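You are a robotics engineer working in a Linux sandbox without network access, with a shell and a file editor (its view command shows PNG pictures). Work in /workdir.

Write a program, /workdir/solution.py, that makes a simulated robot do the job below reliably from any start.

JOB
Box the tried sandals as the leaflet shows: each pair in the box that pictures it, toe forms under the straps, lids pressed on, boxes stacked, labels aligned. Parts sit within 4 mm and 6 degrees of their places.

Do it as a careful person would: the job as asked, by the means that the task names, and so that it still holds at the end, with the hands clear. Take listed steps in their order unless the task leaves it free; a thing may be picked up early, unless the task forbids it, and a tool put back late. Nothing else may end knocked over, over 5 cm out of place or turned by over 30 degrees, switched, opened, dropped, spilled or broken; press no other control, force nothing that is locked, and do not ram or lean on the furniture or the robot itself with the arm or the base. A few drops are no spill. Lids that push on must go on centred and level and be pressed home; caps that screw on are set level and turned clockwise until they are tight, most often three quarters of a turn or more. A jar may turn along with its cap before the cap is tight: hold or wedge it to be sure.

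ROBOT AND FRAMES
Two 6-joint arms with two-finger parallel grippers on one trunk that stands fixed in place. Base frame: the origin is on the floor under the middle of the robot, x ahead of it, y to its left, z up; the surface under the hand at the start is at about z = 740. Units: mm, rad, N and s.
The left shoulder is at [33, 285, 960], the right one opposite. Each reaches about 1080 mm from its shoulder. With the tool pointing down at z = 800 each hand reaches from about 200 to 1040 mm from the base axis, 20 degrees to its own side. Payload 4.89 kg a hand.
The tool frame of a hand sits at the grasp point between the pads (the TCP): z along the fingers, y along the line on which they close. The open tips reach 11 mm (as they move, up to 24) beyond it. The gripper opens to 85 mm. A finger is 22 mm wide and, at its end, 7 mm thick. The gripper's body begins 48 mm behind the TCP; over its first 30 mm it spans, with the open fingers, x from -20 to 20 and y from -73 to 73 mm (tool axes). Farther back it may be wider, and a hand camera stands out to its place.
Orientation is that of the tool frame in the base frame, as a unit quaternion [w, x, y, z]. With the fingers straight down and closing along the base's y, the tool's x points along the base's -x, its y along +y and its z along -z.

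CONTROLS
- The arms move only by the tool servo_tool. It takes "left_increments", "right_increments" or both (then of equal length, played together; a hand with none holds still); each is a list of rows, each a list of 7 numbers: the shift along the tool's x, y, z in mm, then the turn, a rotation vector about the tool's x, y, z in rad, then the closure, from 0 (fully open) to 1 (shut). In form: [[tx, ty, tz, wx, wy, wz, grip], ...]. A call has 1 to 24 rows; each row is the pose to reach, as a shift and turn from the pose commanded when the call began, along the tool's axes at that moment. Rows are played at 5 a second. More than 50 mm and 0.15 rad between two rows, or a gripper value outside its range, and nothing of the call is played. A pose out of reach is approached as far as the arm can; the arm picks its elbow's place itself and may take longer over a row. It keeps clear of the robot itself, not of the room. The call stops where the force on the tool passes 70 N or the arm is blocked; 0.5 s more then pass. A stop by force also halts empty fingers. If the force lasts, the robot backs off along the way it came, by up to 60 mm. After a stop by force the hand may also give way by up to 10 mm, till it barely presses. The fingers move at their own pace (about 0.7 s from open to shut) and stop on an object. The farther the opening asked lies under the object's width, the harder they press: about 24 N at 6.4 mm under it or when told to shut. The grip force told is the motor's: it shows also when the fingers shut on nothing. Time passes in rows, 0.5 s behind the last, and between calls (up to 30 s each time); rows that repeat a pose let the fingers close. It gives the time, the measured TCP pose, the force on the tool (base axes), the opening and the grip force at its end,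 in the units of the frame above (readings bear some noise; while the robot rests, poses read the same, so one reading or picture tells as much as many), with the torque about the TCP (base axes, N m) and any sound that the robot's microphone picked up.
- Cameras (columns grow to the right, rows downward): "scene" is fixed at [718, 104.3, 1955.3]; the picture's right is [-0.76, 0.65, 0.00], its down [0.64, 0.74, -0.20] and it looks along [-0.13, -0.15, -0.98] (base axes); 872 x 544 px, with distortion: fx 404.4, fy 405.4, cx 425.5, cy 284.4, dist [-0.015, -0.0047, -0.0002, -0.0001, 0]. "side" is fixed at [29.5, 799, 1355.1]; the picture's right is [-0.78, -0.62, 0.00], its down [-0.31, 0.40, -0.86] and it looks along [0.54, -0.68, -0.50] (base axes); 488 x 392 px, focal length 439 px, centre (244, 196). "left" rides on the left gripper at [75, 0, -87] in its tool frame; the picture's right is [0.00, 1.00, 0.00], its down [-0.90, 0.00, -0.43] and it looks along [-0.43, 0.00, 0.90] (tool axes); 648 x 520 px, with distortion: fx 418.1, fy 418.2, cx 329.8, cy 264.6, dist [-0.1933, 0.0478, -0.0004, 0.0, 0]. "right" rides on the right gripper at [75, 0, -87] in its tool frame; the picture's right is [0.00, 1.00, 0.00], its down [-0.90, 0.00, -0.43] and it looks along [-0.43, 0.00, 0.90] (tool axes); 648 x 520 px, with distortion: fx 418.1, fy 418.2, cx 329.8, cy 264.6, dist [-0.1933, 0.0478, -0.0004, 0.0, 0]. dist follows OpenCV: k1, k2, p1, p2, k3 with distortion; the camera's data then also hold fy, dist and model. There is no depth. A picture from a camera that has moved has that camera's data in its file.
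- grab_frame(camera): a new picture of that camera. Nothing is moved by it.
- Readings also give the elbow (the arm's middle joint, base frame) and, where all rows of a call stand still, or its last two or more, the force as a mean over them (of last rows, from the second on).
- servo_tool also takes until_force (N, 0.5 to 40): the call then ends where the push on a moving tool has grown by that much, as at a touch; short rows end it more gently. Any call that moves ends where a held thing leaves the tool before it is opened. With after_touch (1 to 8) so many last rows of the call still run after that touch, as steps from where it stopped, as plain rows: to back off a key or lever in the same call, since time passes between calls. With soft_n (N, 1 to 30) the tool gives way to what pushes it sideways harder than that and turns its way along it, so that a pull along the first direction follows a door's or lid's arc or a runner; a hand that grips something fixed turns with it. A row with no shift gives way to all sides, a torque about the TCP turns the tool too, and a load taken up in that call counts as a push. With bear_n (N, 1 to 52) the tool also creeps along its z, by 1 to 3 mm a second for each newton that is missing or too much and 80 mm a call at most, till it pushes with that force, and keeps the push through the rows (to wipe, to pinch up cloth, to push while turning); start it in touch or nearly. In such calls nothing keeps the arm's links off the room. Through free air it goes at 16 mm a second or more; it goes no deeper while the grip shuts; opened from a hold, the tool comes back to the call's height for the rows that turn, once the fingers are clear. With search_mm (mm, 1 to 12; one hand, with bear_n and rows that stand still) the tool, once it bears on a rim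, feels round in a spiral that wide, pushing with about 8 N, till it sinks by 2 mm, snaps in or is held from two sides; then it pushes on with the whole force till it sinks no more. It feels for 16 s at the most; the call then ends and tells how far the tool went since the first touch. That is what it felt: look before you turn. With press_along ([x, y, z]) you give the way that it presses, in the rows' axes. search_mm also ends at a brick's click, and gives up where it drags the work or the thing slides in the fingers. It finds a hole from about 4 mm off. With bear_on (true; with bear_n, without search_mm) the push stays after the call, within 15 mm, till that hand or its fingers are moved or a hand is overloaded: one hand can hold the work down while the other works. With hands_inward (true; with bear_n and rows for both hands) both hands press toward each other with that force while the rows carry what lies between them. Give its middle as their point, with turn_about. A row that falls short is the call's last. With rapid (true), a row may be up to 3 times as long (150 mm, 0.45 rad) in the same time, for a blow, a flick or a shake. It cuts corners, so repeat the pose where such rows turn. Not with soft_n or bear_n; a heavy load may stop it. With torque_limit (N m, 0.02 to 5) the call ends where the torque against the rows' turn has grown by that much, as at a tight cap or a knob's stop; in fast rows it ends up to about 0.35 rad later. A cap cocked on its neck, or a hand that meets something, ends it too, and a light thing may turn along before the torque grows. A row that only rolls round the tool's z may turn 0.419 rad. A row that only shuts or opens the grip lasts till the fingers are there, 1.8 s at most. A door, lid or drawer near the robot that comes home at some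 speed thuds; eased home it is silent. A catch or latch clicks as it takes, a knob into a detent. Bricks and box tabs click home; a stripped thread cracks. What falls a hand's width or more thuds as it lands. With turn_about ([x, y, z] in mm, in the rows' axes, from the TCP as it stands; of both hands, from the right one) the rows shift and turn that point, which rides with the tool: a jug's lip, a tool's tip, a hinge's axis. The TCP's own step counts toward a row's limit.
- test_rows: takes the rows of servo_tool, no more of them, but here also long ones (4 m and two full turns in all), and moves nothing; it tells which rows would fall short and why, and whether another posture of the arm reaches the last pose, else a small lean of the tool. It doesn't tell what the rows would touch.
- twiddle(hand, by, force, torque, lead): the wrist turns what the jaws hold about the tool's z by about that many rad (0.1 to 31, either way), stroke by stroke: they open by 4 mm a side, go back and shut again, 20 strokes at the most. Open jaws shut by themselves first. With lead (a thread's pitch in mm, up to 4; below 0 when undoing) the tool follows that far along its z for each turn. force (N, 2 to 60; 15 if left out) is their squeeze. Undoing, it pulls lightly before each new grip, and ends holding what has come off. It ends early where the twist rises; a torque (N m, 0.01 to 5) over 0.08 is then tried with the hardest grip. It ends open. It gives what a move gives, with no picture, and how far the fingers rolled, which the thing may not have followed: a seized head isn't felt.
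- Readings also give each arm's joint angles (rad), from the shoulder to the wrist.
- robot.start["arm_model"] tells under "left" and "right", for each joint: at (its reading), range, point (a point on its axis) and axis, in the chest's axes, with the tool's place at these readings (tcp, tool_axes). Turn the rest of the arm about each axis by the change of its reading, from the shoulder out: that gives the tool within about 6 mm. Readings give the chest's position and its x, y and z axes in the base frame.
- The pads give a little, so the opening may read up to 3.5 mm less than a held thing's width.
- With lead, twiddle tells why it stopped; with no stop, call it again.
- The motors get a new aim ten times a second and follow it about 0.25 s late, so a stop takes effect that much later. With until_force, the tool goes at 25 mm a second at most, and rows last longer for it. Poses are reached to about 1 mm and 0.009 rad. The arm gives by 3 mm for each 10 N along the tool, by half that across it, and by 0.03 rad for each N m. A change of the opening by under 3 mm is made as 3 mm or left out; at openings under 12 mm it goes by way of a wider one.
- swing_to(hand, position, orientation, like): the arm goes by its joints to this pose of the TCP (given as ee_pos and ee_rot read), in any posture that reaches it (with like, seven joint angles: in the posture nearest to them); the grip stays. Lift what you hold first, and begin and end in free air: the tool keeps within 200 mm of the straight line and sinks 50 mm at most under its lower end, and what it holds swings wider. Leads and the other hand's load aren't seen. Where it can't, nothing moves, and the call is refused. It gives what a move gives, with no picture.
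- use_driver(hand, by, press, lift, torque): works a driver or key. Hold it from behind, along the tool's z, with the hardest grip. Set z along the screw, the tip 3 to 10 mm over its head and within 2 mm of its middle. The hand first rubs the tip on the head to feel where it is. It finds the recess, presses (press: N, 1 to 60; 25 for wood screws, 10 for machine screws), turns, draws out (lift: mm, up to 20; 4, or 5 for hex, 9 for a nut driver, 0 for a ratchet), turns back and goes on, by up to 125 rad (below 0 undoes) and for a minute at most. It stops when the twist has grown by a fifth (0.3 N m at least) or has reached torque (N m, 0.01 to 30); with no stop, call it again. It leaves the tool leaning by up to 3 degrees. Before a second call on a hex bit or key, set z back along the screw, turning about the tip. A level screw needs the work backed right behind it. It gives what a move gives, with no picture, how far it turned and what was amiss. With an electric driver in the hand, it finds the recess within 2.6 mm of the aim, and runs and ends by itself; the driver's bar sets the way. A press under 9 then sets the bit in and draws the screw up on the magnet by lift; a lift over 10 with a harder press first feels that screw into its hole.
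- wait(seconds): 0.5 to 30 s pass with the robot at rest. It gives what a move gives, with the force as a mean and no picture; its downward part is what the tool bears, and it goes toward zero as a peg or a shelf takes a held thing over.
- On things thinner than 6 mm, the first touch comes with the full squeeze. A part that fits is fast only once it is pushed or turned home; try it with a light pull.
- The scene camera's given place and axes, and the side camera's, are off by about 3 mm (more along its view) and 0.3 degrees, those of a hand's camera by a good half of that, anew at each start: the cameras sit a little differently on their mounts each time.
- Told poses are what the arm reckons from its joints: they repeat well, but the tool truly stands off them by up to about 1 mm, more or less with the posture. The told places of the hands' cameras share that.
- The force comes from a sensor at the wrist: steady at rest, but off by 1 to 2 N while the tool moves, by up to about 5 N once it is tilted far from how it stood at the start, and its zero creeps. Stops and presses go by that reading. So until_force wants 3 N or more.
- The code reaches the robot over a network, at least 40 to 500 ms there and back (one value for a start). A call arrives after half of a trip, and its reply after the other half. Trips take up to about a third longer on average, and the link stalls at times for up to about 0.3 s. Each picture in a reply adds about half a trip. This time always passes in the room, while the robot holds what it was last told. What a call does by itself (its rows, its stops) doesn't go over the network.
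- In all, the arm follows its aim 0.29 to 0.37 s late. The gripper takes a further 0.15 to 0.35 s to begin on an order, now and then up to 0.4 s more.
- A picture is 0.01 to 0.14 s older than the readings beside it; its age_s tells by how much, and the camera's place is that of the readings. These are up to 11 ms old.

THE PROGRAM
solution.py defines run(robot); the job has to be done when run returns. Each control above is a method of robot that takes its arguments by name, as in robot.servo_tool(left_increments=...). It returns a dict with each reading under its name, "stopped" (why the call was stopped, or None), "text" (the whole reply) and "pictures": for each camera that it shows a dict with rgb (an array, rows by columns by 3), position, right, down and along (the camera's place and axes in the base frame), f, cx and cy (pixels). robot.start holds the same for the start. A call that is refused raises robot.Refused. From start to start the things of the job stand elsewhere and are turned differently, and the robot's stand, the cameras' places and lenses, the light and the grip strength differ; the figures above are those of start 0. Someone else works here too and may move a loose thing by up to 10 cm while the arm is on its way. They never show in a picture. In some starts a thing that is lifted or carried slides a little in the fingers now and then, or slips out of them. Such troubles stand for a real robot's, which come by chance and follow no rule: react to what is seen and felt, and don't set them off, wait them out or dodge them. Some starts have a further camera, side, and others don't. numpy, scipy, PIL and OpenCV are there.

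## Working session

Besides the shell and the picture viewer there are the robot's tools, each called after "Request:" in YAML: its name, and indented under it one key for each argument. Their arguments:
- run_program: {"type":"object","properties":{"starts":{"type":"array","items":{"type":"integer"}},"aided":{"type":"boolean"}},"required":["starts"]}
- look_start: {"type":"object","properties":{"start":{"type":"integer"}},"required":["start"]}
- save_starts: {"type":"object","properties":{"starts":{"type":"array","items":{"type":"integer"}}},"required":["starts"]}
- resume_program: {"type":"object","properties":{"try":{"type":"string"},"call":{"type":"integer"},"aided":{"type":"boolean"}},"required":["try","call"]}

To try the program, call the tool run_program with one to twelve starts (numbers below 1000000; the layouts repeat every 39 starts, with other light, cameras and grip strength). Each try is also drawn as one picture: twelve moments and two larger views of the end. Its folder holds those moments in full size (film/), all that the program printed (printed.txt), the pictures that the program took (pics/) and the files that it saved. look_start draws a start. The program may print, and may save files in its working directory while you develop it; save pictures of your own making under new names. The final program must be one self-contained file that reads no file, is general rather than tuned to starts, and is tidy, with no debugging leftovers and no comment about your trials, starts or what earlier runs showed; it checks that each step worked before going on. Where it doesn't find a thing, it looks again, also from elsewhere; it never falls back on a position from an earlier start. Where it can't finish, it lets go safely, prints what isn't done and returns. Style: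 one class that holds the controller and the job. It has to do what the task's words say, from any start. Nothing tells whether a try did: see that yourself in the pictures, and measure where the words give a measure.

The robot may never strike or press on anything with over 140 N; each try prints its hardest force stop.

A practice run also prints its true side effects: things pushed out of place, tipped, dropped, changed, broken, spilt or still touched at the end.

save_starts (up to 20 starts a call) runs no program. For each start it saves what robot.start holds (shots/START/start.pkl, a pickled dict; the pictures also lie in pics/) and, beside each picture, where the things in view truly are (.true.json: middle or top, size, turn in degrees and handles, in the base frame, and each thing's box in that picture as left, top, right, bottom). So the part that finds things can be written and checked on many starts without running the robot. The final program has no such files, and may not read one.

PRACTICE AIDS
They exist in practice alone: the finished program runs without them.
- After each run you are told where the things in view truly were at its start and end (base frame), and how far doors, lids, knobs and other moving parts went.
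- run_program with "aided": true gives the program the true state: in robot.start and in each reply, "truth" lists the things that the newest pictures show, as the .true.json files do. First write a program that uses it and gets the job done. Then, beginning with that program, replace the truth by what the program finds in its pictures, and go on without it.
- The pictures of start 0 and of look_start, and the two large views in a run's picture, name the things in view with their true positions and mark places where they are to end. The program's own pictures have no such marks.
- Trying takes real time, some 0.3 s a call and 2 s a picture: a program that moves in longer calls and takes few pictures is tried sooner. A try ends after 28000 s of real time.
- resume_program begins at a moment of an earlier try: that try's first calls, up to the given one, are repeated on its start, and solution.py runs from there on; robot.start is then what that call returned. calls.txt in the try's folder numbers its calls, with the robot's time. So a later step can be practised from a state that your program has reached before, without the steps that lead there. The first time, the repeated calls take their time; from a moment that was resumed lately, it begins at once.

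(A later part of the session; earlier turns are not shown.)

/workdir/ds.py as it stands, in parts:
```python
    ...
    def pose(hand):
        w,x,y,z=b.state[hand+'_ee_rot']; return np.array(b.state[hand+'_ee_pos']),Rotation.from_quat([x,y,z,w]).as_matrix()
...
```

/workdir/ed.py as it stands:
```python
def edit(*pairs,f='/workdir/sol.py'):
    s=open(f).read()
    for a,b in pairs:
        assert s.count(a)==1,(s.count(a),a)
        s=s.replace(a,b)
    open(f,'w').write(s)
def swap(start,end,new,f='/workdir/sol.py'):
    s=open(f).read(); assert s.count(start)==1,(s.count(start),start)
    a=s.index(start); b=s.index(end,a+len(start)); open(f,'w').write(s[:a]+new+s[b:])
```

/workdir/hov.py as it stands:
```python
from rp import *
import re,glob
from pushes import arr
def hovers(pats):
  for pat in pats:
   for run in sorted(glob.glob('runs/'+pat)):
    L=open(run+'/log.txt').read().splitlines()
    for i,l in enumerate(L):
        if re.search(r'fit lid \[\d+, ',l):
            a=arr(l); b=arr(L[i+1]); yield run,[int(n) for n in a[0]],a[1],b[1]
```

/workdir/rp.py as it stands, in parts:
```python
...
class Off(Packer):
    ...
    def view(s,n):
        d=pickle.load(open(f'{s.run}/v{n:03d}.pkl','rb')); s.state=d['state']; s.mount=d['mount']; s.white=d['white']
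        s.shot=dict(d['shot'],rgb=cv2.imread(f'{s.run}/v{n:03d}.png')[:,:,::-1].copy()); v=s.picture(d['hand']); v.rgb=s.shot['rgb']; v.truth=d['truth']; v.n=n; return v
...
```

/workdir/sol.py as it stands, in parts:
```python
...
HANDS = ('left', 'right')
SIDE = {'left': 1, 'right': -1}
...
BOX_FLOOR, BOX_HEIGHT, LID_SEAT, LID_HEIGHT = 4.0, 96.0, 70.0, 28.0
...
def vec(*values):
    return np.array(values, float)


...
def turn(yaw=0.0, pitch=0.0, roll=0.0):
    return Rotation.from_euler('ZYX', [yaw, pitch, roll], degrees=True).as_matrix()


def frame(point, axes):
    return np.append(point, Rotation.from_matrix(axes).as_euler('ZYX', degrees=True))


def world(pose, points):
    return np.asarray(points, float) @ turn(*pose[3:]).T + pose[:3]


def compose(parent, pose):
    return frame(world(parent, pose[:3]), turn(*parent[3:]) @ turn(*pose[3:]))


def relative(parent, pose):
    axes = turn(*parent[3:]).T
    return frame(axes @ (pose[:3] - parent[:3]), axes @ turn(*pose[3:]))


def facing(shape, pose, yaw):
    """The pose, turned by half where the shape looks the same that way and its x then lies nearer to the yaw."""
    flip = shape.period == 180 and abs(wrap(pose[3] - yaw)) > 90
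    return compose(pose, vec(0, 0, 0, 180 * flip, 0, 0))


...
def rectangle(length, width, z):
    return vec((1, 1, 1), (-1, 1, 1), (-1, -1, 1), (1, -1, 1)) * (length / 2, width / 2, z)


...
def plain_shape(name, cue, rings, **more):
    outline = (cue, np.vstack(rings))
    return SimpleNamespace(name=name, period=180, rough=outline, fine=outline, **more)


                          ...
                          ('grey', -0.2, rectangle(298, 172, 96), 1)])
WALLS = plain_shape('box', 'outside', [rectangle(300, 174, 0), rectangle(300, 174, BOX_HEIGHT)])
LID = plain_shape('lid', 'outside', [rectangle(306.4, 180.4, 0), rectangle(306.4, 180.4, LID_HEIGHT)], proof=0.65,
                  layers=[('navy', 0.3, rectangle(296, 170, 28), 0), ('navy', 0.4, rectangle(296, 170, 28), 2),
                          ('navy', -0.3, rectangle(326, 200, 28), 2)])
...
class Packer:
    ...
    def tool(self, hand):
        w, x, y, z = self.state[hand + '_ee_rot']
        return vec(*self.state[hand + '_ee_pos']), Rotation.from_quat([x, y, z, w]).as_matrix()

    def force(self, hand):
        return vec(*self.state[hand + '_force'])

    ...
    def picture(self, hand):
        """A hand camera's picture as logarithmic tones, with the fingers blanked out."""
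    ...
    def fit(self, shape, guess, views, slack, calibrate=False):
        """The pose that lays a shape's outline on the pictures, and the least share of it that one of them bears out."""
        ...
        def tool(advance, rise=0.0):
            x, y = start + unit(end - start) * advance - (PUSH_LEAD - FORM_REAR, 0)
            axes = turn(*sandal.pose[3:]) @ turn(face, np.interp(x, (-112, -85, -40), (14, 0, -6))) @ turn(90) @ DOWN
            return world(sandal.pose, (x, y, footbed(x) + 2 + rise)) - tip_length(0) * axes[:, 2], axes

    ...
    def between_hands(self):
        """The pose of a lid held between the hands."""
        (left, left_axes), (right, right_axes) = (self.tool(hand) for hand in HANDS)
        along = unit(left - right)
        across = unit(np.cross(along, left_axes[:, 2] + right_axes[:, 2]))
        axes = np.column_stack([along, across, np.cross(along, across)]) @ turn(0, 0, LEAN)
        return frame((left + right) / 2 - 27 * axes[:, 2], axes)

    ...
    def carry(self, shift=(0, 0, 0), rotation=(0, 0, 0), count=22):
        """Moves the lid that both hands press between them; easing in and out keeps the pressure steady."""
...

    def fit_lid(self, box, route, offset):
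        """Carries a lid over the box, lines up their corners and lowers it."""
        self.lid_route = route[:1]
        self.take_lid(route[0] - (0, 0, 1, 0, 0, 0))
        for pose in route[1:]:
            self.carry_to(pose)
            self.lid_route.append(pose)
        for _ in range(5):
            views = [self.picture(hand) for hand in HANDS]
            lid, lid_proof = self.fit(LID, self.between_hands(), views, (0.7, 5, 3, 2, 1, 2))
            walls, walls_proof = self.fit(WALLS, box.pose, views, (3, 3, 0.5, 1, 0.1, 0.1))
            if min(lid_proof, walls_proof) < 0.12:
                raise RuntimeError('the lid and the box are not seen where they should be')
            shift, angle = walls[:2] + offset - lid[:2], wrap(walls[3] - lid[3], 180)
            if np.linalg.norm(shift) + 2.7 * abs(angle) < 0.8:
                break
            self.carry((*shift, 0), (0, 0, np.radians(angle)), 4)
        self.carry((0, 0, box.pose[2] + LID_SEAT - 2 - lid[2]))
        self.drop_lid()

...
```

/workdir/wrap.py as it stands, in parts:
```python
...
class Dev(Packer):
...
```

View /workdir/tmp/m.png

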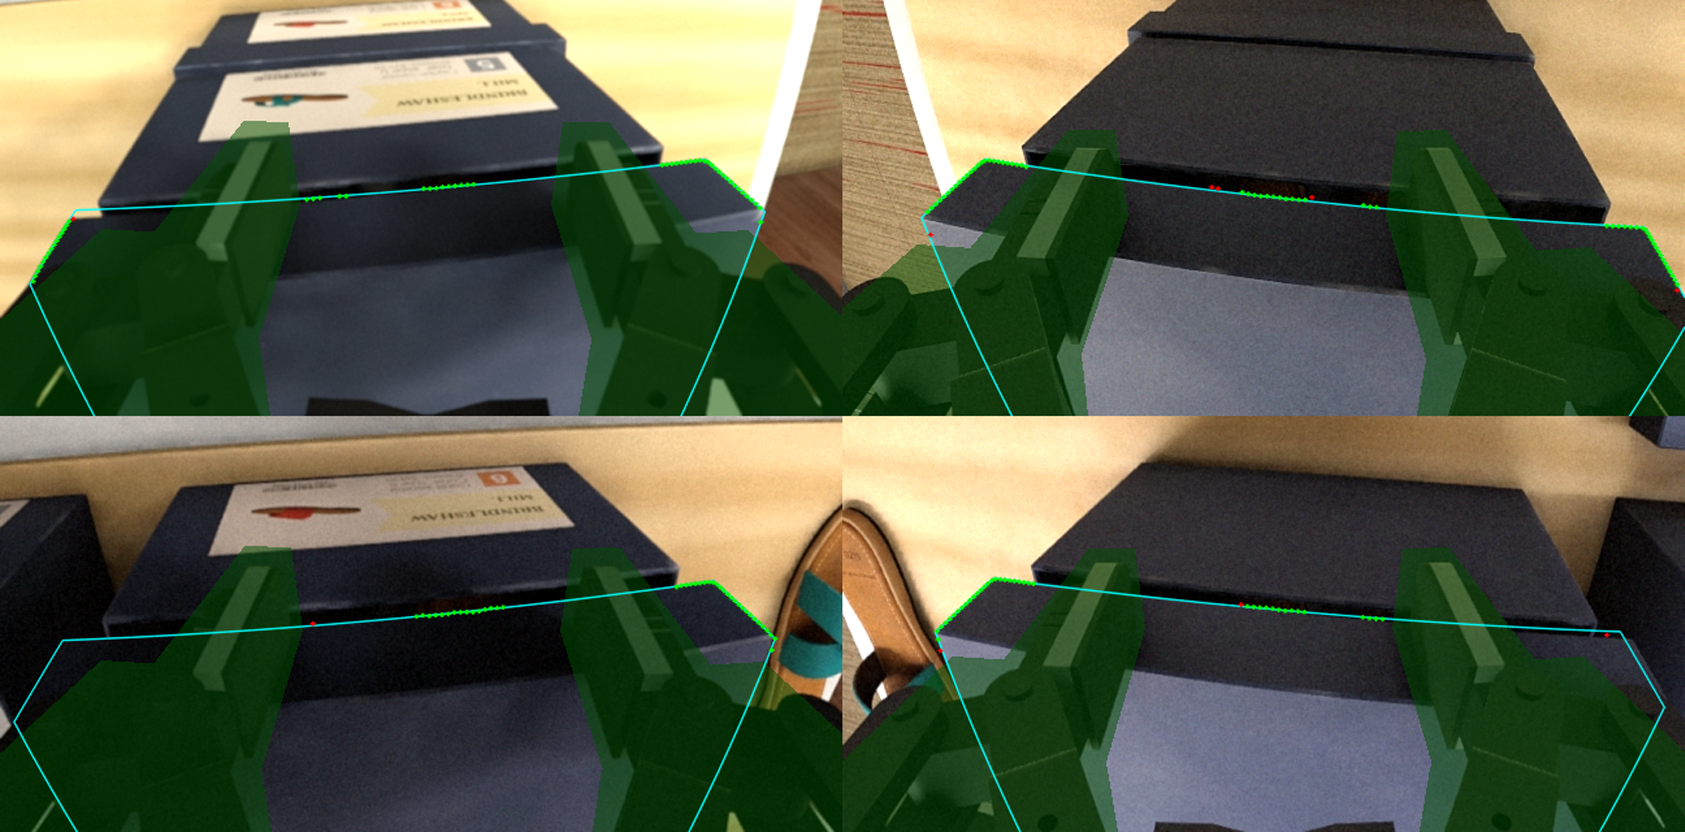

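```bash
cd /workdir; cat > tmp/x.py <<'E'
from hov import *
from collections import defaultdict
R=defaultdict(list)
for run,ns,lid0,box0 in hovers(['042*','037*']):
    if run=='runs/042_start33' or run=='runs/042_start27' and ns[0]>135: continue
    o=Off(run); vs=[o.view(n) for n in ns]
    key=(run,box0[2]>800)
    J=o.fit(LID,lid0,vs,(.7,5,3,2,1,2))[0]
    for v in vs:
        p,a=o.tool(v.hand); end=np.sign(relative(lid0,vec(*p,0,0,0))[0]); T=frame(p,a)
        ests={'joint':J}
        for name,sl in (('a',(.7,5,3,2,1,2)),('b',(.5,5,2,.3,.3,1.5)),('c',(.3,5,1.5,.2,.2,1)),('d',(1,5,3,.3,.3,2))):
            ests[name]=o.fit(LID,lid0,[v],sl)[0]
        for name,l in ests.items():
            e=relative(lid0,compose(l,vec(end*153.2,0,0,0,0,0)))
            R[key,v.hand,name].append([e[0]-end*153.2,e[1],e[2],e[5]])
for key in dict.fromkeys(k[0] for k in R):
    for h in HANDS:
        print(key[0][5:],int(key[1]),h[0],len(R[key,h,'a']),*[f"{n}: {np.mean(R[key,h,n],0)} sd {np.std(R[key,h,n],0)[1]:.1f}" for n in ('joint','a','b','c')])
E
python - < tmp/x.py | sed 's/  */ /g; s/\[ /[/g; s/ \]/]/g'
```

```text
042_start11 0 l 3 joint: [0.8 1.3 3.2 -0.4] sd 0.1 a: [-0.1 -0.3 2. 0.1] sd 0.2 b: [-0.2 -0.1 2. -0.1] sd 0.2 c: [-0.1 -0. 2. -0.1] sd 0.2
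042_start11 0 r 3 joint: [0.9 0.3 -1.8 -0.4] sd 0.2 a: [0.1 0.6 -0.9 -0.1] sd 0.2 b: [-0. 1.4 -0.7 -0.6] sd 0.2 c: [-0. 1.4 -0.7 -0.5] sd 0.2
042_start11 1 l 4 joint: [-0.4 0.4 -0.1 -0.3] sd 0.1 a: [-0.4 0. -0.1 0.] sd 0.1 b: [-0.5 0.6 -0.2 -0.3] sd 0.1 c: [-0.3 0.6 0. -0.2] sd 0.1
042_start11 1 r 4 joint: [-0.4 1.5 0.7 -0.3] sd 0.5 a: [0.3 1.6 -0.2 -0.1] sd 0.2 b: [0.3 1.7 -0.2 -0.2] sd 0.1 c: [0.2 1.7 -0.1 -0.2] sd 0.1
042_start17 0 l 1 joint: [0.9 1.7 1.7 -0.8] sd 0.0 a: [-0.1 -0.4 0.4 -0.] sd 0.0 b: [-0.1 0.3 0.4 -0.5] sd 0.0 c: [-0. 0.3 0.5 -0.5] sd 0.0
042_start17 0 r 1 joint: [1. 1.3 -0.3 -0.8] sd 0.0 a: [0.1 1.7 0.7 -0.4] sd 0.0 b: [0.1 2.4 0.8 -0.9] sd 0.0 c: [0. 2.4 0.8 -0.8] sd 0.0
042_start17 1 l 3 joint: [0.1 0.2 -2.2 -0.6] sd 0.1 a: [0. 0.4 -2.1 -0.3] sd 0.2 b: [0.1 0.3 -2. -0.3] sd 0.1 c: [0.1 0.3 -1.8 -0.2] sd 0.1
042_start17 1 r 3 joint: [0.1 0.2 0.2 -0.6] sd 0.4 a: [0.6 -0.4 -0.3 -0.] sd 0.1 b: [0.6 0.6 -0.4 -0.8] sd 0.1 c: [0.4 0.5 -0. -0.8] sd 0.1
042_start27 0 l 2 joint: [0.6 1.4 2.3 -0.5] sd 0.2 a: [-0.1 0.1 1.5 -0.] sd 0.2 b: [-0.1 0.8 1.4 -0.6] sd 0.1 c: [-0.1 0.9 1.5 -0.6] sd 0.1
042_start27 0 r 2 joint: [0.6 2.5 -0.1 -0.5] sd 0.2 a: [0.2 2. 0.4 0.1] sd 0.3 b: [0.1 2.6 0.5 -0.3] sd 0.1 c: [0. 2.7 0.5 -0.3] sd 0.1
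042_start27 1 l 5 joint: [-1.2 0.3 -1. -0.5] sd 0.4 a: [-0.9 -0.2 -0.4 0.6] sd 0.8 b: [-1. 0.7 -0.3 -0.] sd 0.3 c: [-0.1 0.1 0.7 0.1] sd 0.3
042_start27 1 r 5 joint: [-1.2 2.2 3. -0.5] sd 0.6 a: [0.5 3.1 0.9 0.1] sd 0.5 b: [0.5 3.2 0.9 0.] sd 0.3 c: [0.4 3.1 1.1 -0.] sd 0.3
042_start32 0 l 2 joint: [0.2 2.3 1.8 -0.9] sd 0.3 a: [-0.1 0.9 1.5 -0.1] sd 0.1 b: [-0.1 1.1 1.4 -0.3] sd 0.0 c: [-0.1 1.2 1.4 -0.3] sd 0.0
042_start32 0 r 2 joint: [0.2 -0.2 -0.8 -0.9] sd 0.5 a: [0. -0.5 -0.6 -0.7] sd 0.5 b: [-0. 0.6 -0.5 -1.4] sd 0.3 c: [-0. 0.6 -0.4 -1.2] sd 0.3
042_start32 1 l 2 joint: [-0.6 -1.6 -0.8 -0.3] sd 0.0 a: [-0.6 -1.4 -0.2 0.3] sd 0.2 b: [-0.6 -0.5 -0.1 -0.2] sd 0.0 c: [-0.4 -0.5 0.1 -0.1] sd 0.0
042_start32 1 r 2 joint: [-0.5 2.8 0.1 -0.3] sd 0.2 a: [-0.5 2.1 0.2 -0.4] sd 0.2 b: [-0.5 1.7 0.2 -0.3] sd 0.1 c: [-0.3 1.8 -0.1 -0.4] sd 0.2
042_start38 0 l 2 joint: [0.5 1.7 2.1 -0.9] sd 0.1 a: [-0.1 0.2 1.3 -0.1] sd 0.2 b: [-0.1 1. 1.3 -0.7] sd 0.2 c: [-0.1 1.1 1.4 -0.7] sd 0.2
042_start38 0 r 2 joint: [0.5 1.7 -1.2 -0.9] sd 0.2 a: [0.1 1.2 -0.7 -0.2] sd 0.6 b: [0. 2.1 -0.5 -0.7] sd 0.4 c: [-0. 2.2 -0.4 -0.6] sd 0.4
042_start38 1 l 5 joint: [-0.2 -0.8 -0.1 -0.1] sd 0.2 a: [-0.3 -0.9 -0.2 0.] sd 0.3 b: [-0.4 -0.2 -0.2 -0.5] sd 0.2 c: [-0.3 -0.1 -0.1 -0.4] sd 0.2
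042_start38 1 r 5 joint: [-0.2 1.8 0.3 -0.1] sd 0.2 a: [0.3 1.1 -0.1 0.] sd 0.4 b: [0.3 1.3 -0.1 -0.2] sd 0.2 c: [0.2 1.3 0. -0.1] sd 0.2
037_start1 0 l 2 joint: [-0.4 1.6 1. -0.4] sd 0.2 a: [0.1 2. 1.7 0.] sd 0.6 b: [-0.1 1.7 1.4 -0.] sd 0.4 c: [-0.1 1.8 1.3 -0.1] sd 0.3
037_start1 0 r 2 joint: [-0.4 0.2 -1.8 -0.4] sd 0.1 a: [-0. -0.7 -2.3 -0.] sd 0.1 b: [-0.1 0.2 -2. -0.5] sd 0.1 c: [-0.1 0.2 -1.9 -0.4] sd 0.1
037_start1 1 l 2 joint: [-0.4 0.8 0.4 -0.4] sd 0.3 a: [-0.9 0.6 -0.1 0.2] sd 0.0 b: [-0.9 1.4 -0.1 -0.4] sd 0.1 c: [-0.2 1. 0.9 -0.1] sd 0.3
037_start1 1 r 2 joint: [-0.4 2.6 0.3 -0.4] sd 0.3 a: [-0.3 2.3 0.2 -0.3] sd 0.4 b: [-0.3 2.2 0.2 -0.2] sd 0.3 c: [-0.2 2.2 0.2 -0.2] sd 0.3
037_start17 0 l 1 joint: [0.4 0.6 1.9 -0.5] sd 0.0 a: [-0.1 -0.8 1.2 0.1] sd 0.0 b: [-0.1 -0.1 1.2 -0.4] sd 0.0 c: [-0.1 -0. 1.3 -0.4] sd 0.0
037_start17 0 r 1 joint: [0.4 0.6 -0.3 -0.5] sd 0.0 a: [0.1 0.2 0.2 -0.1] sd 0.0 b: [0.1 0.9 0.2 -0.5] sd 0.0 c: [0. 1. 0.3 -0.5] sd 0.0
037_start22 0 l 2 joint: [0.2 0.7 1.5 -1.] sd 0.2 a: [-0.1 -0.6 1.2 -0.1] sd 0.2 b: [-0.1 -0. 1.2 -0.6] sd 0.1 c: [-0.1 0. 1.2 -0.6] sd 0.1
037_start22 0 r 2 joint: [0.2 -0.7 -0.6 -1.] sd 0.1 a: [0.1 -1.8 -0.4 -0.1] sd 0.1 b: [-0. -0.2 -0.4 -1.1] sd 0.0 c: [-0. -0.1 -0.3 -0.9] sd 0.0
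037_start22 1 l 4 joint: [-0.3 0.8 0.7 -0.2] sd 0.5 a: [-0.4 0.5 0.6 -0.3] sd 0.7 b: [-0.5 0.8 0.5 -0.4] sd 0.3 c: [-0.4 0.8 0.6 -0.3] sd 0.3
037_start22 1 r 4 joint: [-0.3 0.9 -0. -0.2] sd 0.6 a: [0.5 0.8 -1. -0.1] sd 0.2 b: [0.5 1.4 -1. -0.4] sd 0.1 c: [0.3 1.3 -0.6 -0.3] sd 0.1
037_start25 0 l 2 joint: [1.3 2.5 3.1 -0.5] sd 0.3 a: [-0.1 0.1 1.3 0.1] sd 0.1 b: [-0.1 0.4 1.3 -0.1] sd 0.1 c: [-0.1 0.5 1.3 -0.1] sd 0.1
037_start25 0 r 2 joint: [1.4 1.7 -0.4 -0.5] sd 0.1 a: [0.2 2.2 1. -0.2] sd 0.3 b: [0.1 3.2 1.1 -0.8] sd 0.4 c: [0.1 3.4 1.2 -0.6] sd 0.4
037_start25 1 l 4 joint: [-0.2 -2.4 0.1 -0.7] sd 0.5 a: [-0.1 -2.2 0.6 -0.5] sd 0.3 b: [-0.3 -1.4 0.7 -0.9] sd 0.2 c: [-0.2 -1.3 0.9 -0.8] sd 0.2
037_start25 1 r 4 joint: [-0.1 1.9 2.1 -0.7] sd 1.3 a: [0.6 1. 1.3 -0.1] sd 0.8 b: [0.7 1.5 1.2 -0.4] sd 0.5 c: [0.4 1.3 1.5 -0.4] sd 0.7
037_start38 0 l 2 joint: [0.5 2.2 1.7 -1.4] sd 0.1 a: [-0.1 0.2 1. -0.4] sd 0.1 b: [-0.1 1.1 1. -0.9] sd 0.0 c: [-0.1 1.2 1.1 -0.9] sd 0.1
037_start38 0 r 2 joint: [0.5 1.1 -1.5 -1.4] sd 0.1 a: [0.1 0.6 -0.9 -0.6] sd 0.1 b: [-0. 2. -0.8 -1.4] sd 0.1 c: [-0. 2. -0.7 -1.2] sd 0.1
037_start4 0 l 2 joint: [-0.3 0.2 -1. -0.4] sd 0.3 a: [-0. -0.1 -0.7 0.1] sd 0.2 b: [0. -0.1 -0.6 0.1] sd 0.1 c: [0. -0.1 -0.6 0.1] sd 0.1
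037_start4 0 r 2 joint: [-0.3 -2.2 -1.9 -0.4] sd 0.0 a: [-0.1 -2.8 -2.1 -0.2] sd 0.0 b: [-0.1 -1.7 -1.9 -0.8] sd 0.2 c: [-0.1 -1.8 -1.9 -0.7] sd 0.2
037_start4 1 l 5 joint: [-0.8 2.7 -2.5 -0.2] sd 0.3 a: [-0.6 2.9 -2.2 0.5] sd 0.6 b: [-0.4 2.2 -1.8 0.7] sd 0.2 c: [-0.2 2. -1.6 0.4] sd 0.1
037_start4 1 r 5 joint: [-0.7 0.2 0.1 -0.2] sd 0.6 a: [-1.1 1.5 0.5 -0.7] sd 0.4 b: [-1. 1.5 0.4 -0.8] sd 0.3 c: [-0.3 0.9 -0.4 -0.8] sd 0.3
```

```bash
cd /workdir; cat exp3.py; sed -n 389,425p runs/042_start27/calls.txt | tr '\n' ';'; grep -h "< mount" runs/042_start27/log.txt; echo; sed -n 206,226p runs/042_start33/calls.txt | tr '\n' ';'; grep -h "< mount" runs/042_start33/log.txt; grep -m2 "TEXT" runs/042_start17/log.txt | cut -c1-900
```

```text
def run(robot):
    d = Dev(robot); d.ceiling += 98
    print(d.tool('left'), d.tool('right')[0], d.state['left_joint angles'])
    try: d.square_up(vec(389.3, 1.1, 916.7, -178.9, -0.1, -0.1), vec(389.6, 3.2, 819, -180, 0, 0))
    except RuntimeError as e: print(e, d.state['text'][:900])
389 1071.7 s grab_frame;390 1077.8 s servo_tool;391 1078.1 s grab_frame;392 1078.5 s grab_frame;393 1082.5 s servo_tool;394 1085.4 s servo_tool;395 1091.1 s servo_tool;396 1096.8 s servo_tool;397 1102.5 s servo_tool;398 1108.2 s servo_tool;399 1113.9 s servo_tool;400 1119.7 s servo_tool;401 1125.4 s servo_tool;402 1131.1 s servo_tool;403 1136.8 s servo_tool;404 1142.5 s servo_tool;405 1148.3 s servo_tool;406 1154.0 s servo_tool;407 1159.7 s servo_tool;408 1160.0 s grab_frame;409 1160.3 s grab_frame;410 1162.8 s servo_tool;411 1163.0 s grab_frame;412 1163.5 s grab_frame;413 1165.9 s servo_tool;414 1166.2 s grab_frame;415 1166.6 s grab_frame;416 1169.0 s servo_tool;417 1169.3 s grab_frame;418 1169.7 s grab_frame;419 1172.1 s servo_tool;420 1172.4 s grab_frame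;421 1172.8 s grab_frame;422 1175.3 s servo_tool;423 1181.7 s servo_tool;424 1184.4 s servo_tool;425 1186.0 s servo_tool; < mount [-0.67, -1.77, 1.98, 0.04, 0.14, 0.14] [0.01, -0.07, 5.08]
 < mount [-1.67, -0.48, -3.73, -0.0, -0.24, 0.09] [0.04, -0.07, 5.05]

206 499.3 s grab_frame;207 505.1 s servo_tool;208 505.2 s grab_frame;209 505.5 s grab_frame;210 509.0 s servo_tool;211 511.8 s servo_tool;212 517.4 s servo_tool;213 523.0 s servo_tool;214 528.5 s servo_tool;215 534.1 s servo_tool;216 539.7 s servo_tool;217 545.2 s servo_tool;218 550.9 s servo_tool;219 556.4 s servo_tool;220 562.0 s servo_tool;221 567.6 s servo_tool;222 573.2 s servo_tool;223 578.8 s servo_tool;224 578.8 s grab_frame;225 579.0 s grab_frame;226 584.8 s servo_tool; < mount [0.7, -1.41, 0.04, -0.0, 0.31, 0.14] [0.03, -0.06, 5.1]
 < mount [1.4, 0.63, -2.05, -0.04, -0.1, -0.15] [0.04, -0.07, 5.1]
TEXT time: 565.2 left joints allow a turn about the tool's z of: [3.316, -2.618] right joints allow a turn about the tool's z of: [5.585, -0.349] heard: snap
TEXT time: 1230.0 left joints allow a turn about the tool's z of: [3.316, -2.618] right joints allow a turn about the tool's z of: [5.585, -0.349] heard: snap
```

```bash
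cd /workdir; cp sol.py tmp/sol_042.py; cat > tmp/x.py <<'E'
from ed import *
edit(("WALLS = plain_shape('box', 'outside', [rectangle(300, 174, 0), rectangle(300, 174, BOX_HEIGHT)])",
      "WALLS = plain_shape('box', 'outside', [rectangle(299, 173.4, 0), rectangle(299, 173.4, BOX_HEIGHT)])"),
("    def fit_lid(self, box, route, offset):",'''    def lid_miss(self, box):
        """The shift and turn (x, y, yaw) that bring the held lid over a box; each camera compares the two at its own end."""
        held, misses = self.between_hands(), []
        for hand in HANDS:
            view, end = self.picture(hand), vec(150 * SIDE[hand], 0, 0)
            lid, lid_proof = self.fit(LID, held, [view], (0.5, 5, 2, 0.3, 0.3, 1.5))
            walls, walls_proof = self.fit(WALLS, facing(WALLS, box.pose, held[3]), [view], (3, 3, 0.5, 0.3, 0.1, 0.1))
            if min(lid_proof, walls_proof) < 0.12:
                raise RuntimeError('the lid and the box are not seen where they should be')
            misses.append(world(walls, end) - world(lid, end))
        left, right = misses
        return vec(*(left + right)[:2] / 2, np.degrees((left - right) @ turn(held[3])[:, 1] / 300))

    def fit_lid(self, box, route, offset):'''))
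E
python - < tmp/x.py
cat > exp4.py <<'E'

def run(robot):
    d = Dev(robot)
    far = d.between_hands()[2] > 900
    if far:
        M = [-0.67, -1.77, 1.98, 0.04, 0.14, 0.14], [-1.67, -0.48, -3.73, -0.0, -0.24, 0.09]; W = [0.01, -0.07, 5.08], [0.04, -0.07, 5.05]; box = vec(540.8, 150.3, 847, 0.8, 0, 0)
    else:
        M = [0.7, -1.41, 0.04, -0.0, 0.31, 0.14], [1.4, 0.63, -2.05, -0.04, -0.1, -0.15]; W = [0.03, -0.06, 5.1], [0.04, -0.07, 5.1]; box = vec(439.9, 103.6, 749, 0, 0, 0)
    for h, m, w in zip(HANDS, M, W): d.mount[h] = vec(*m); d.white[h] = vec(*w); d.opening[h] = 68.0
    box = SimpleNamespace(pose=box); rim = box.pose[2] + 96
    for off in [(0,0,0),(0,2,0),(0,-2,0),(2,0,0),(-2,0,0),(0,3.2,0),(0,-3.2,0),(3.2,0,0),(-3.2,0,0),(0,0,1),(0,0,-1),(0,4.5,0),(0,-4.5,0)]:
        try:
            for k in range(4):
                m = d.lid_miss(box); e = m + off
                if np.linalg.norm(e[:2]) + 2.7 * abs(e[2]) < 1 or k == 3: break
                d.carry((*e[:2], 0), (0, 0, np.radians(e[2])), 4)
            a = d.between_hands()
            d.carry((0, 0, rim - 5 - a[2]), count=10); b = d.between_hands()
            print(off, k, 'at', -m, 'moved', b - a, *[(d.force(h)[1:], np.round(d.state[h + '_torque'], 2).tolist()) for h in HANDS])
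            d.carry((0, 0, rim + 12 - b[2]), count=10)
        except RuntimeError as e: print(off, e); break
E
cat sol.py wrap.py exp4.py > solution.py
```

```text
(no output)
```

Request:
resume_program:
  try: "runs/042_start33"
  call: 223
  aided: true

```text
start 33: the program ran to its end; ended at 713 s after 100 calls; force stops 0; side effects: box coral/cap is still touched; picture: runs/043_start33/film.png
truly, at the start (base frame, mm): coral slide sandal middle [360.0, -457.0, 774.0], turned -151.0 degrees; toe form middle [581.0, 417.0, 758.0], turned -69.0 degrees; coral slide sandal middle [437.0, 270.0, 775.0], turned 177.0 degrees; toe form middle [549.0, -450.0, 757.0], turned -48.0 degrees; lagoon sandal box middle [440.0, -113.0, 797.0], turned -90.0 degrees; teal cross-strap sandal middle [413.0, 380.0, 774.0], turned -177.0 degrees; toe form middle [797.0, 402.0, 758.0], turned 178.0 degrees; teal cross-strap sandal middle [437.0, -280.0, 774.0], turned 3.0 degrees; toe form middle [785.0, -455.0, 756.0], turned 82.0 degrees; navy box lid middle [712.0, 167.0, 763.0], turned 180.0 degrees; navy box lid middle [712.0, -177.0, 763.0], turned 180.0 degrees; coral sandal box middle [440.0, 103.0, 797.0], turned -90.0 degrees; returns board middle [540.0, -5.0, 744.0], turned -90.0 degrees; number one cube middle [580.0, -534.0, 754.0], turned -88.0 degrees; number nine cube middle [642.0, -534.0, 754.0], turned -89.0 degrees; number three cube middle [704.0, -534.0, 754.0], turned -92.0 degrees
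truly, at the end (base frame, mm): coral slide sandal middle [440.0, 145.0, 779.0], turned 1.0 degrees; toe form middle [465.0, 149.0, 774.0], turned -179.0 degrees; coral slide sandal middle [440.0, 59.0, 779.0], turned 180.0 degrees; toe form middle [549.0, -451.0, 757.0], turned -49.0 degrees; lagoon sandal box middle [440.0, -113.0, 797.0], turned -90.0 degrees; teal cross-strap sandal middle [413.0, 380.0, 774.0], turned -177.0 degrees; toe form middle [417.0, 59.0, 774.0], turned -2.0 degrees; teal cross-strap sandal middle [437.0, -280.0, 774.0], turned 3.0 degrees; toe form middle [785.0, -455.0, 756.0], turned 82.0 degrees; navy box lid middle [441.0, 98.0, 871.0], turned -90.0 degrees; navy box lid middle [712.0, -177.0, 763.0], turned -180.0 degrees; returns board middle [540.0, -5.0, 744.0], turned -90.0 degrees; coral sandal box middle [441.0, 102.0, 797.0], turned -90.0 degrees; boxing leaflet middle [926.0, 53.0, 873.0], turned -91.0 degrees; display board middle [665.0, -10.0, 487.0], turned -90.0 degrees; shoe rest middle [624.0, 315.0, 511.0], turned -180.0 degrees
(0, 0, 0) 2 at [ 0.1 -0.3  0. ] moved [  0.   -0.3 -16.2 359.9  -0.   -0.1] (array([ 1. , -0.6]), [0.27, 0.05, 0.1]) (array([-0.5,  0.3]), [-0.31, -0.15, 0.03])
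(0, 2, 0) 1 at [-0.1  2.  -0. ] moved [   0.     0.1  -15.6 -359.9    0.2    0.2] (array([1.9, 0.6]), [-0.21, -0.03, 0.08]) (array([1., 3.]), [-0.14, -0.12, 0.2])
(0, -2, 0) 1 at [ 0.1 -1.4  0.1] moved [ -0.5  -0.  -15.6   0.   -0.   -0.1] (array([ 1.5, -0.5]), [0.07, 0.07, 0.1]) (array([-0.5,  0.3]), [-0.08, -0.1, 0.15])
(2, 0, 0) 1 at [ 1.8 -0.4 -0.1] moved [  0.4   0.4 -15.2   0.1  -0.5  -0.4] (array([2.3, 7.7]), [0.26, -0.05, 0.14]) (array([-0.7,  0.2]), [0.21, -0.17, 0.17])
(-2, 0, 0) 1 at [-2.5  0.4 -0. ] moved [  0.1   0.1 -13.    0.    0.7  -0.3] (array([ 0.2, -0.3]), [0.19, 0.06, 0.04]) (array([0.8, 8.5]), [0.04, -0.12, 0.11])
(0, 3.2, 0) 1 at [-0.7  3.4  0. ] moved [  0.2  -0.3 -12.9   0.1   0.3   0.5] (array([2.7, 1.9]), [-0.34, 0.0, 0.1]) (array([-0.5,  5.2]), [-0.23, -0.16, 0.14])
(0, -3.2, 0) 1 at [-0.3 -2.9  0.1] moved [ -0.2  -0.4 -15.6  -0.   -0.1  -0.1] (array([1.9, 0.4]), [0.01, 0.06, 0.13]) (array([-0.5,  0.1]), [0.01, -0.19, 0.21])
(3.2, 0, 0) 1 at [ 3.3 -0.1  0.1] moved [  0.   -0.1 -16.2  -0.   -0.5   0.3] (array([1.1, 7.3]), [-0.07, 0.01, 0.04]) (array([-0.5,  0.2]), [-0.35, -0.09, 0.15])
(-3.2, 0, 0) 1 at [-3.5 -0.1 -0.1] moved [   0.6   -0.   -13.9 -359.9    0.6    0.5] (array([ 2.5, -0.3]), [-0.41, -0.01, 0.09]) (array([-0.2,  6.8]), [-0.29, -0.2, 0.18])
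(0, 0, 1) 2 at [ 0.2 -0.   1.2] moved [  0.5  -0.2 -12.   -0.1   0.3   0.3] (array([1.4, 5.1]), [-0.14, -0.04, 0.18]) (array([-0.3,  7.2]), [-0.22, -0.07, 0.08])
(0, 0, -1) 2 at [-0.1 -0.5 -0.8] moved [  0.3   0.6 -10.9  -0.1   0.2   0.1] (array([3.3, 5.4]), [-0.13, -0.08, 0.2]) (array([-1.7,  6.7]), [-0.19, -0.09, 0.02])
(0, 4.5, 0) 1 at [-0.2  4.2 -0.1] moved [  0.   -0.5 -12.8   0.   -0.    0.6] (array([3. , 2.5]), [-0.25, 0.04, 0.11]) (array([0.9, 4.5]), [-0.4, -0.11, 0.1])
(0, -4.5, 0) 1 at [-0.6 -4.8 -0.1] moved [  0.6   0.1 -12.6   0.2   0.   -0.5] (array([2.3, 2.8]), [0.24, -0.03, 0.12]) (array([-0.4,  2.9]), [0.08, -0.15, 0.13])
```

Request:
resume_program:
  try: "runs/042_start27"
  call: 407
  aided: true

```text
start 27: the program ran to its end; ended at 1303 s after 94 calls; force stops 0; side effects: box lagoon/cap is still touched; picture: runs/044_start27/film.png
truly, at the start (base frame, mm): coral slide sandal middle [513.0, -340.0, 775.0], turned -3.0 degrees; toe form middle [718.0, 457.0, 758.0], turned 65.0 degrees; coral slide sandal middle [537.0, 320.0, 775.0], turned 177.0 degrees; toe form middle [685.0, -382.0, 758.0], turned -13.0 degrees; lagoon sandal box middle [540.0, -63.0, 797.0], turned -90.0 degrees; teal cross-strap sandal middle [513.0, 430.0, 774.0], turned -177.0 degrees; toe form middle [868.0, 453.0, 758.0], turned 143.0 degrees; teal cross-strap sandal middle [537.0, -230.0, 774.0], turned 3.0 degrees; toe form middle [844.0, -401.0, 757.0], turned 78.0 degrees; navy box lid middle [812.0, 217.0, 763.0], turned 180.0 degrees; navy box lid middle [812.0, -127.0, 763.0], turned 180.0 degrees; coral sandal box middle [540.0, 153.0, 797.0], turned -90.0 degrees; number one cube middle [680.0, -484.0, 754.0], turned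 -88.0 degrees; returns board middle [640.0, 45.0, 744.0], turned -90.0 degrees; number nine cube middle [742.0, -484.0, 754.0], turned -89.0 degrees; number three cube middle [804.0, -484.0, 754.0], turned -92.0 degrees
truly, at the end (base frame, mm): coral slide sandal middle [539.0, 195.0, 779.0], turned 2.0 degrees; toe form middle [565.0, 194.0, 872.0], turned 2.0 degrees; lagoon sandal box middle [540.0, 149.0, 895.0], turned -89.0 degrees; teal cross-strap sandal middle [540.0, 192.0, 876.0], turned 1.0 degrees; toe form middle [514.0, 107.0, 774.0], turned -2.0 degrees; teal cross-strap sandal middle [543.0, 106.0, 876.0], turned -179.0 degrees; toe form middle [518.0, 104.0, 872.0], turned 0.0 degrees; navy box lid middle [540.0, 152.0, 833.0], turned -89.0 degrees; navy box lid middle [541.0, 145.0, 968.0], turned -89.0 degrees; coral sandal box middle [540.0, 152.0, 797.0], turned -89.0 degrees; returns board middle [640.0, 45.0, 744.0], turned -90.0 degrees; boxing leaflet middle [1028.0, 30.0, 873.0], turned -91.0 degrees
(0, 0, 0) 1 at [ 0.1 -0.3 -0.1] moved [ -0.1  -0.2 -17.6   0.   -0.   -0. ] (array([-1.9,  1.1]), [0.38, -0.02, -0.05]) (array([-0.5, -0.5]), [-0.11, -0.1, -0.03])
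(0, 2, 0) 1 at [ 0.1  2.1 -0.2] moved [  0.1  -0.5 -14.8   0.1  -0.    0.6] (array([-1.1,  4.8]), [-0.01, -0.06, 0.03]) (array([-1.5,  3.8]), [-0.3, -0.15, 0.02])
(0, -2, 0) 1 at [-0.1 -2.1  0. ] moved [  0.3   0.2 -12.4   0.   -0.   -0.7] (array([-1.1,  5.4]), [0.6, -0.15, 0.1]) (array([-2.3,  2.1]), [0.55, -0.08, -0.01])
(2, 0, 0) 1 at [ 2.  -0.1 -0.1] moved [ -0.   -0.1 -12.2  -0.   -0.2   0.2] (array([-2.2,  6.3]), [0.1, -0.16, -0.04]) (array([-0.3,  0.1]), [-0.1, 0.02, -0.15])
(-2, 0, 0) 1 at [-1.5  0.1 -0. ] moved [  0.5  -0.2 -13.9  -0.1   0.7   0.3] (array([-2.4,  1.2]), [-0.03, -0.07, -0.11]) (array([-0.3,  5. ]), [-0.06, 0.06, -0.09])
(0, 3.2, 0) 1 at [ 0.   3.2 -0. ] moved [ -0.4  -0.  -13.4   0.1   0.1   0.4] (array([-1.9,  3.8]), [-0.1, -0.05, -0.06]) (array([-0.4,  3.1]), [-0.15, -0.16, -0.16])
(0, -3.2, 0) 1 at [ 0.3 -3.1  0. ] moved [ -0.2   0.4 -13.9  -0.1   0.2  -0.5] (array([-2.5,  4.6]), [0.36, -0.13, -0.05]) (array([-1.1,  2.3]), [0.69, -0.1, -0.13])
(3.2, 0, 0) 1 at [ 2.5  0.1 -0.1] moved [  0.6   0.1 -11.9  -0.    0.1  -0.1] (array([-1.9,  7.7]), [0.09, -0.11, -0.06]) (array([-0.3,  4.7]), [0.19, -0.04, -0.15])
(-3.2, 0, 0) 2 at [-3.2 -0.   0.1] moved [ -0.4   0.4 -13.1  -0.2   0.7   0.1] (array([-2.8,  1.1]), [0.02, -0.11, -0.15]) (array([0.3, 6. ]), [0.05, -0.21, -0.12])
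(0, 0, 1) 1 at [-0.2  0.1  1. ] moved [  0.3  -0.3 -11.2  -0.1   0.1   0.1] (array([-1.6,  5.9]), [0.09, -0.12, -0.07]) (array([-0.2,  5.3]), [0.03, -0.08, -0.09])
(0, 0, -1) 1 at [ 0.3  0.  -1. ] moved [  0.2  -0.4 -12.1  -0.    0.3   0.1] (array([-2.5,  6.9]), [0.2, -0.16, -0.05]) (array([-0.7,  5.9]), [0.01, -0.07, -0.1])
(0, 4.5, 0) 1 at [-0.   4.6 -0.1] moved [ -0.3  -0.7 -13.    0.3   0.3   0.6] (array([-1.7,  3.8]), [-0.02, -0.2, -0.19]) (array([-1.2,  3.3]), [-0.09, -0.07, -0.06])
(0, -4.5, 0) 1 at [ 0.  -4.  -0.1] moved [ -0.    0.2 -14.5   0.1   0.2  -0.5] (array([-2.5,  3.5]), [0.44, -0.15, -0.07]) (array([0. , 3.6]), [0.51, -0.02, -0.08])
```

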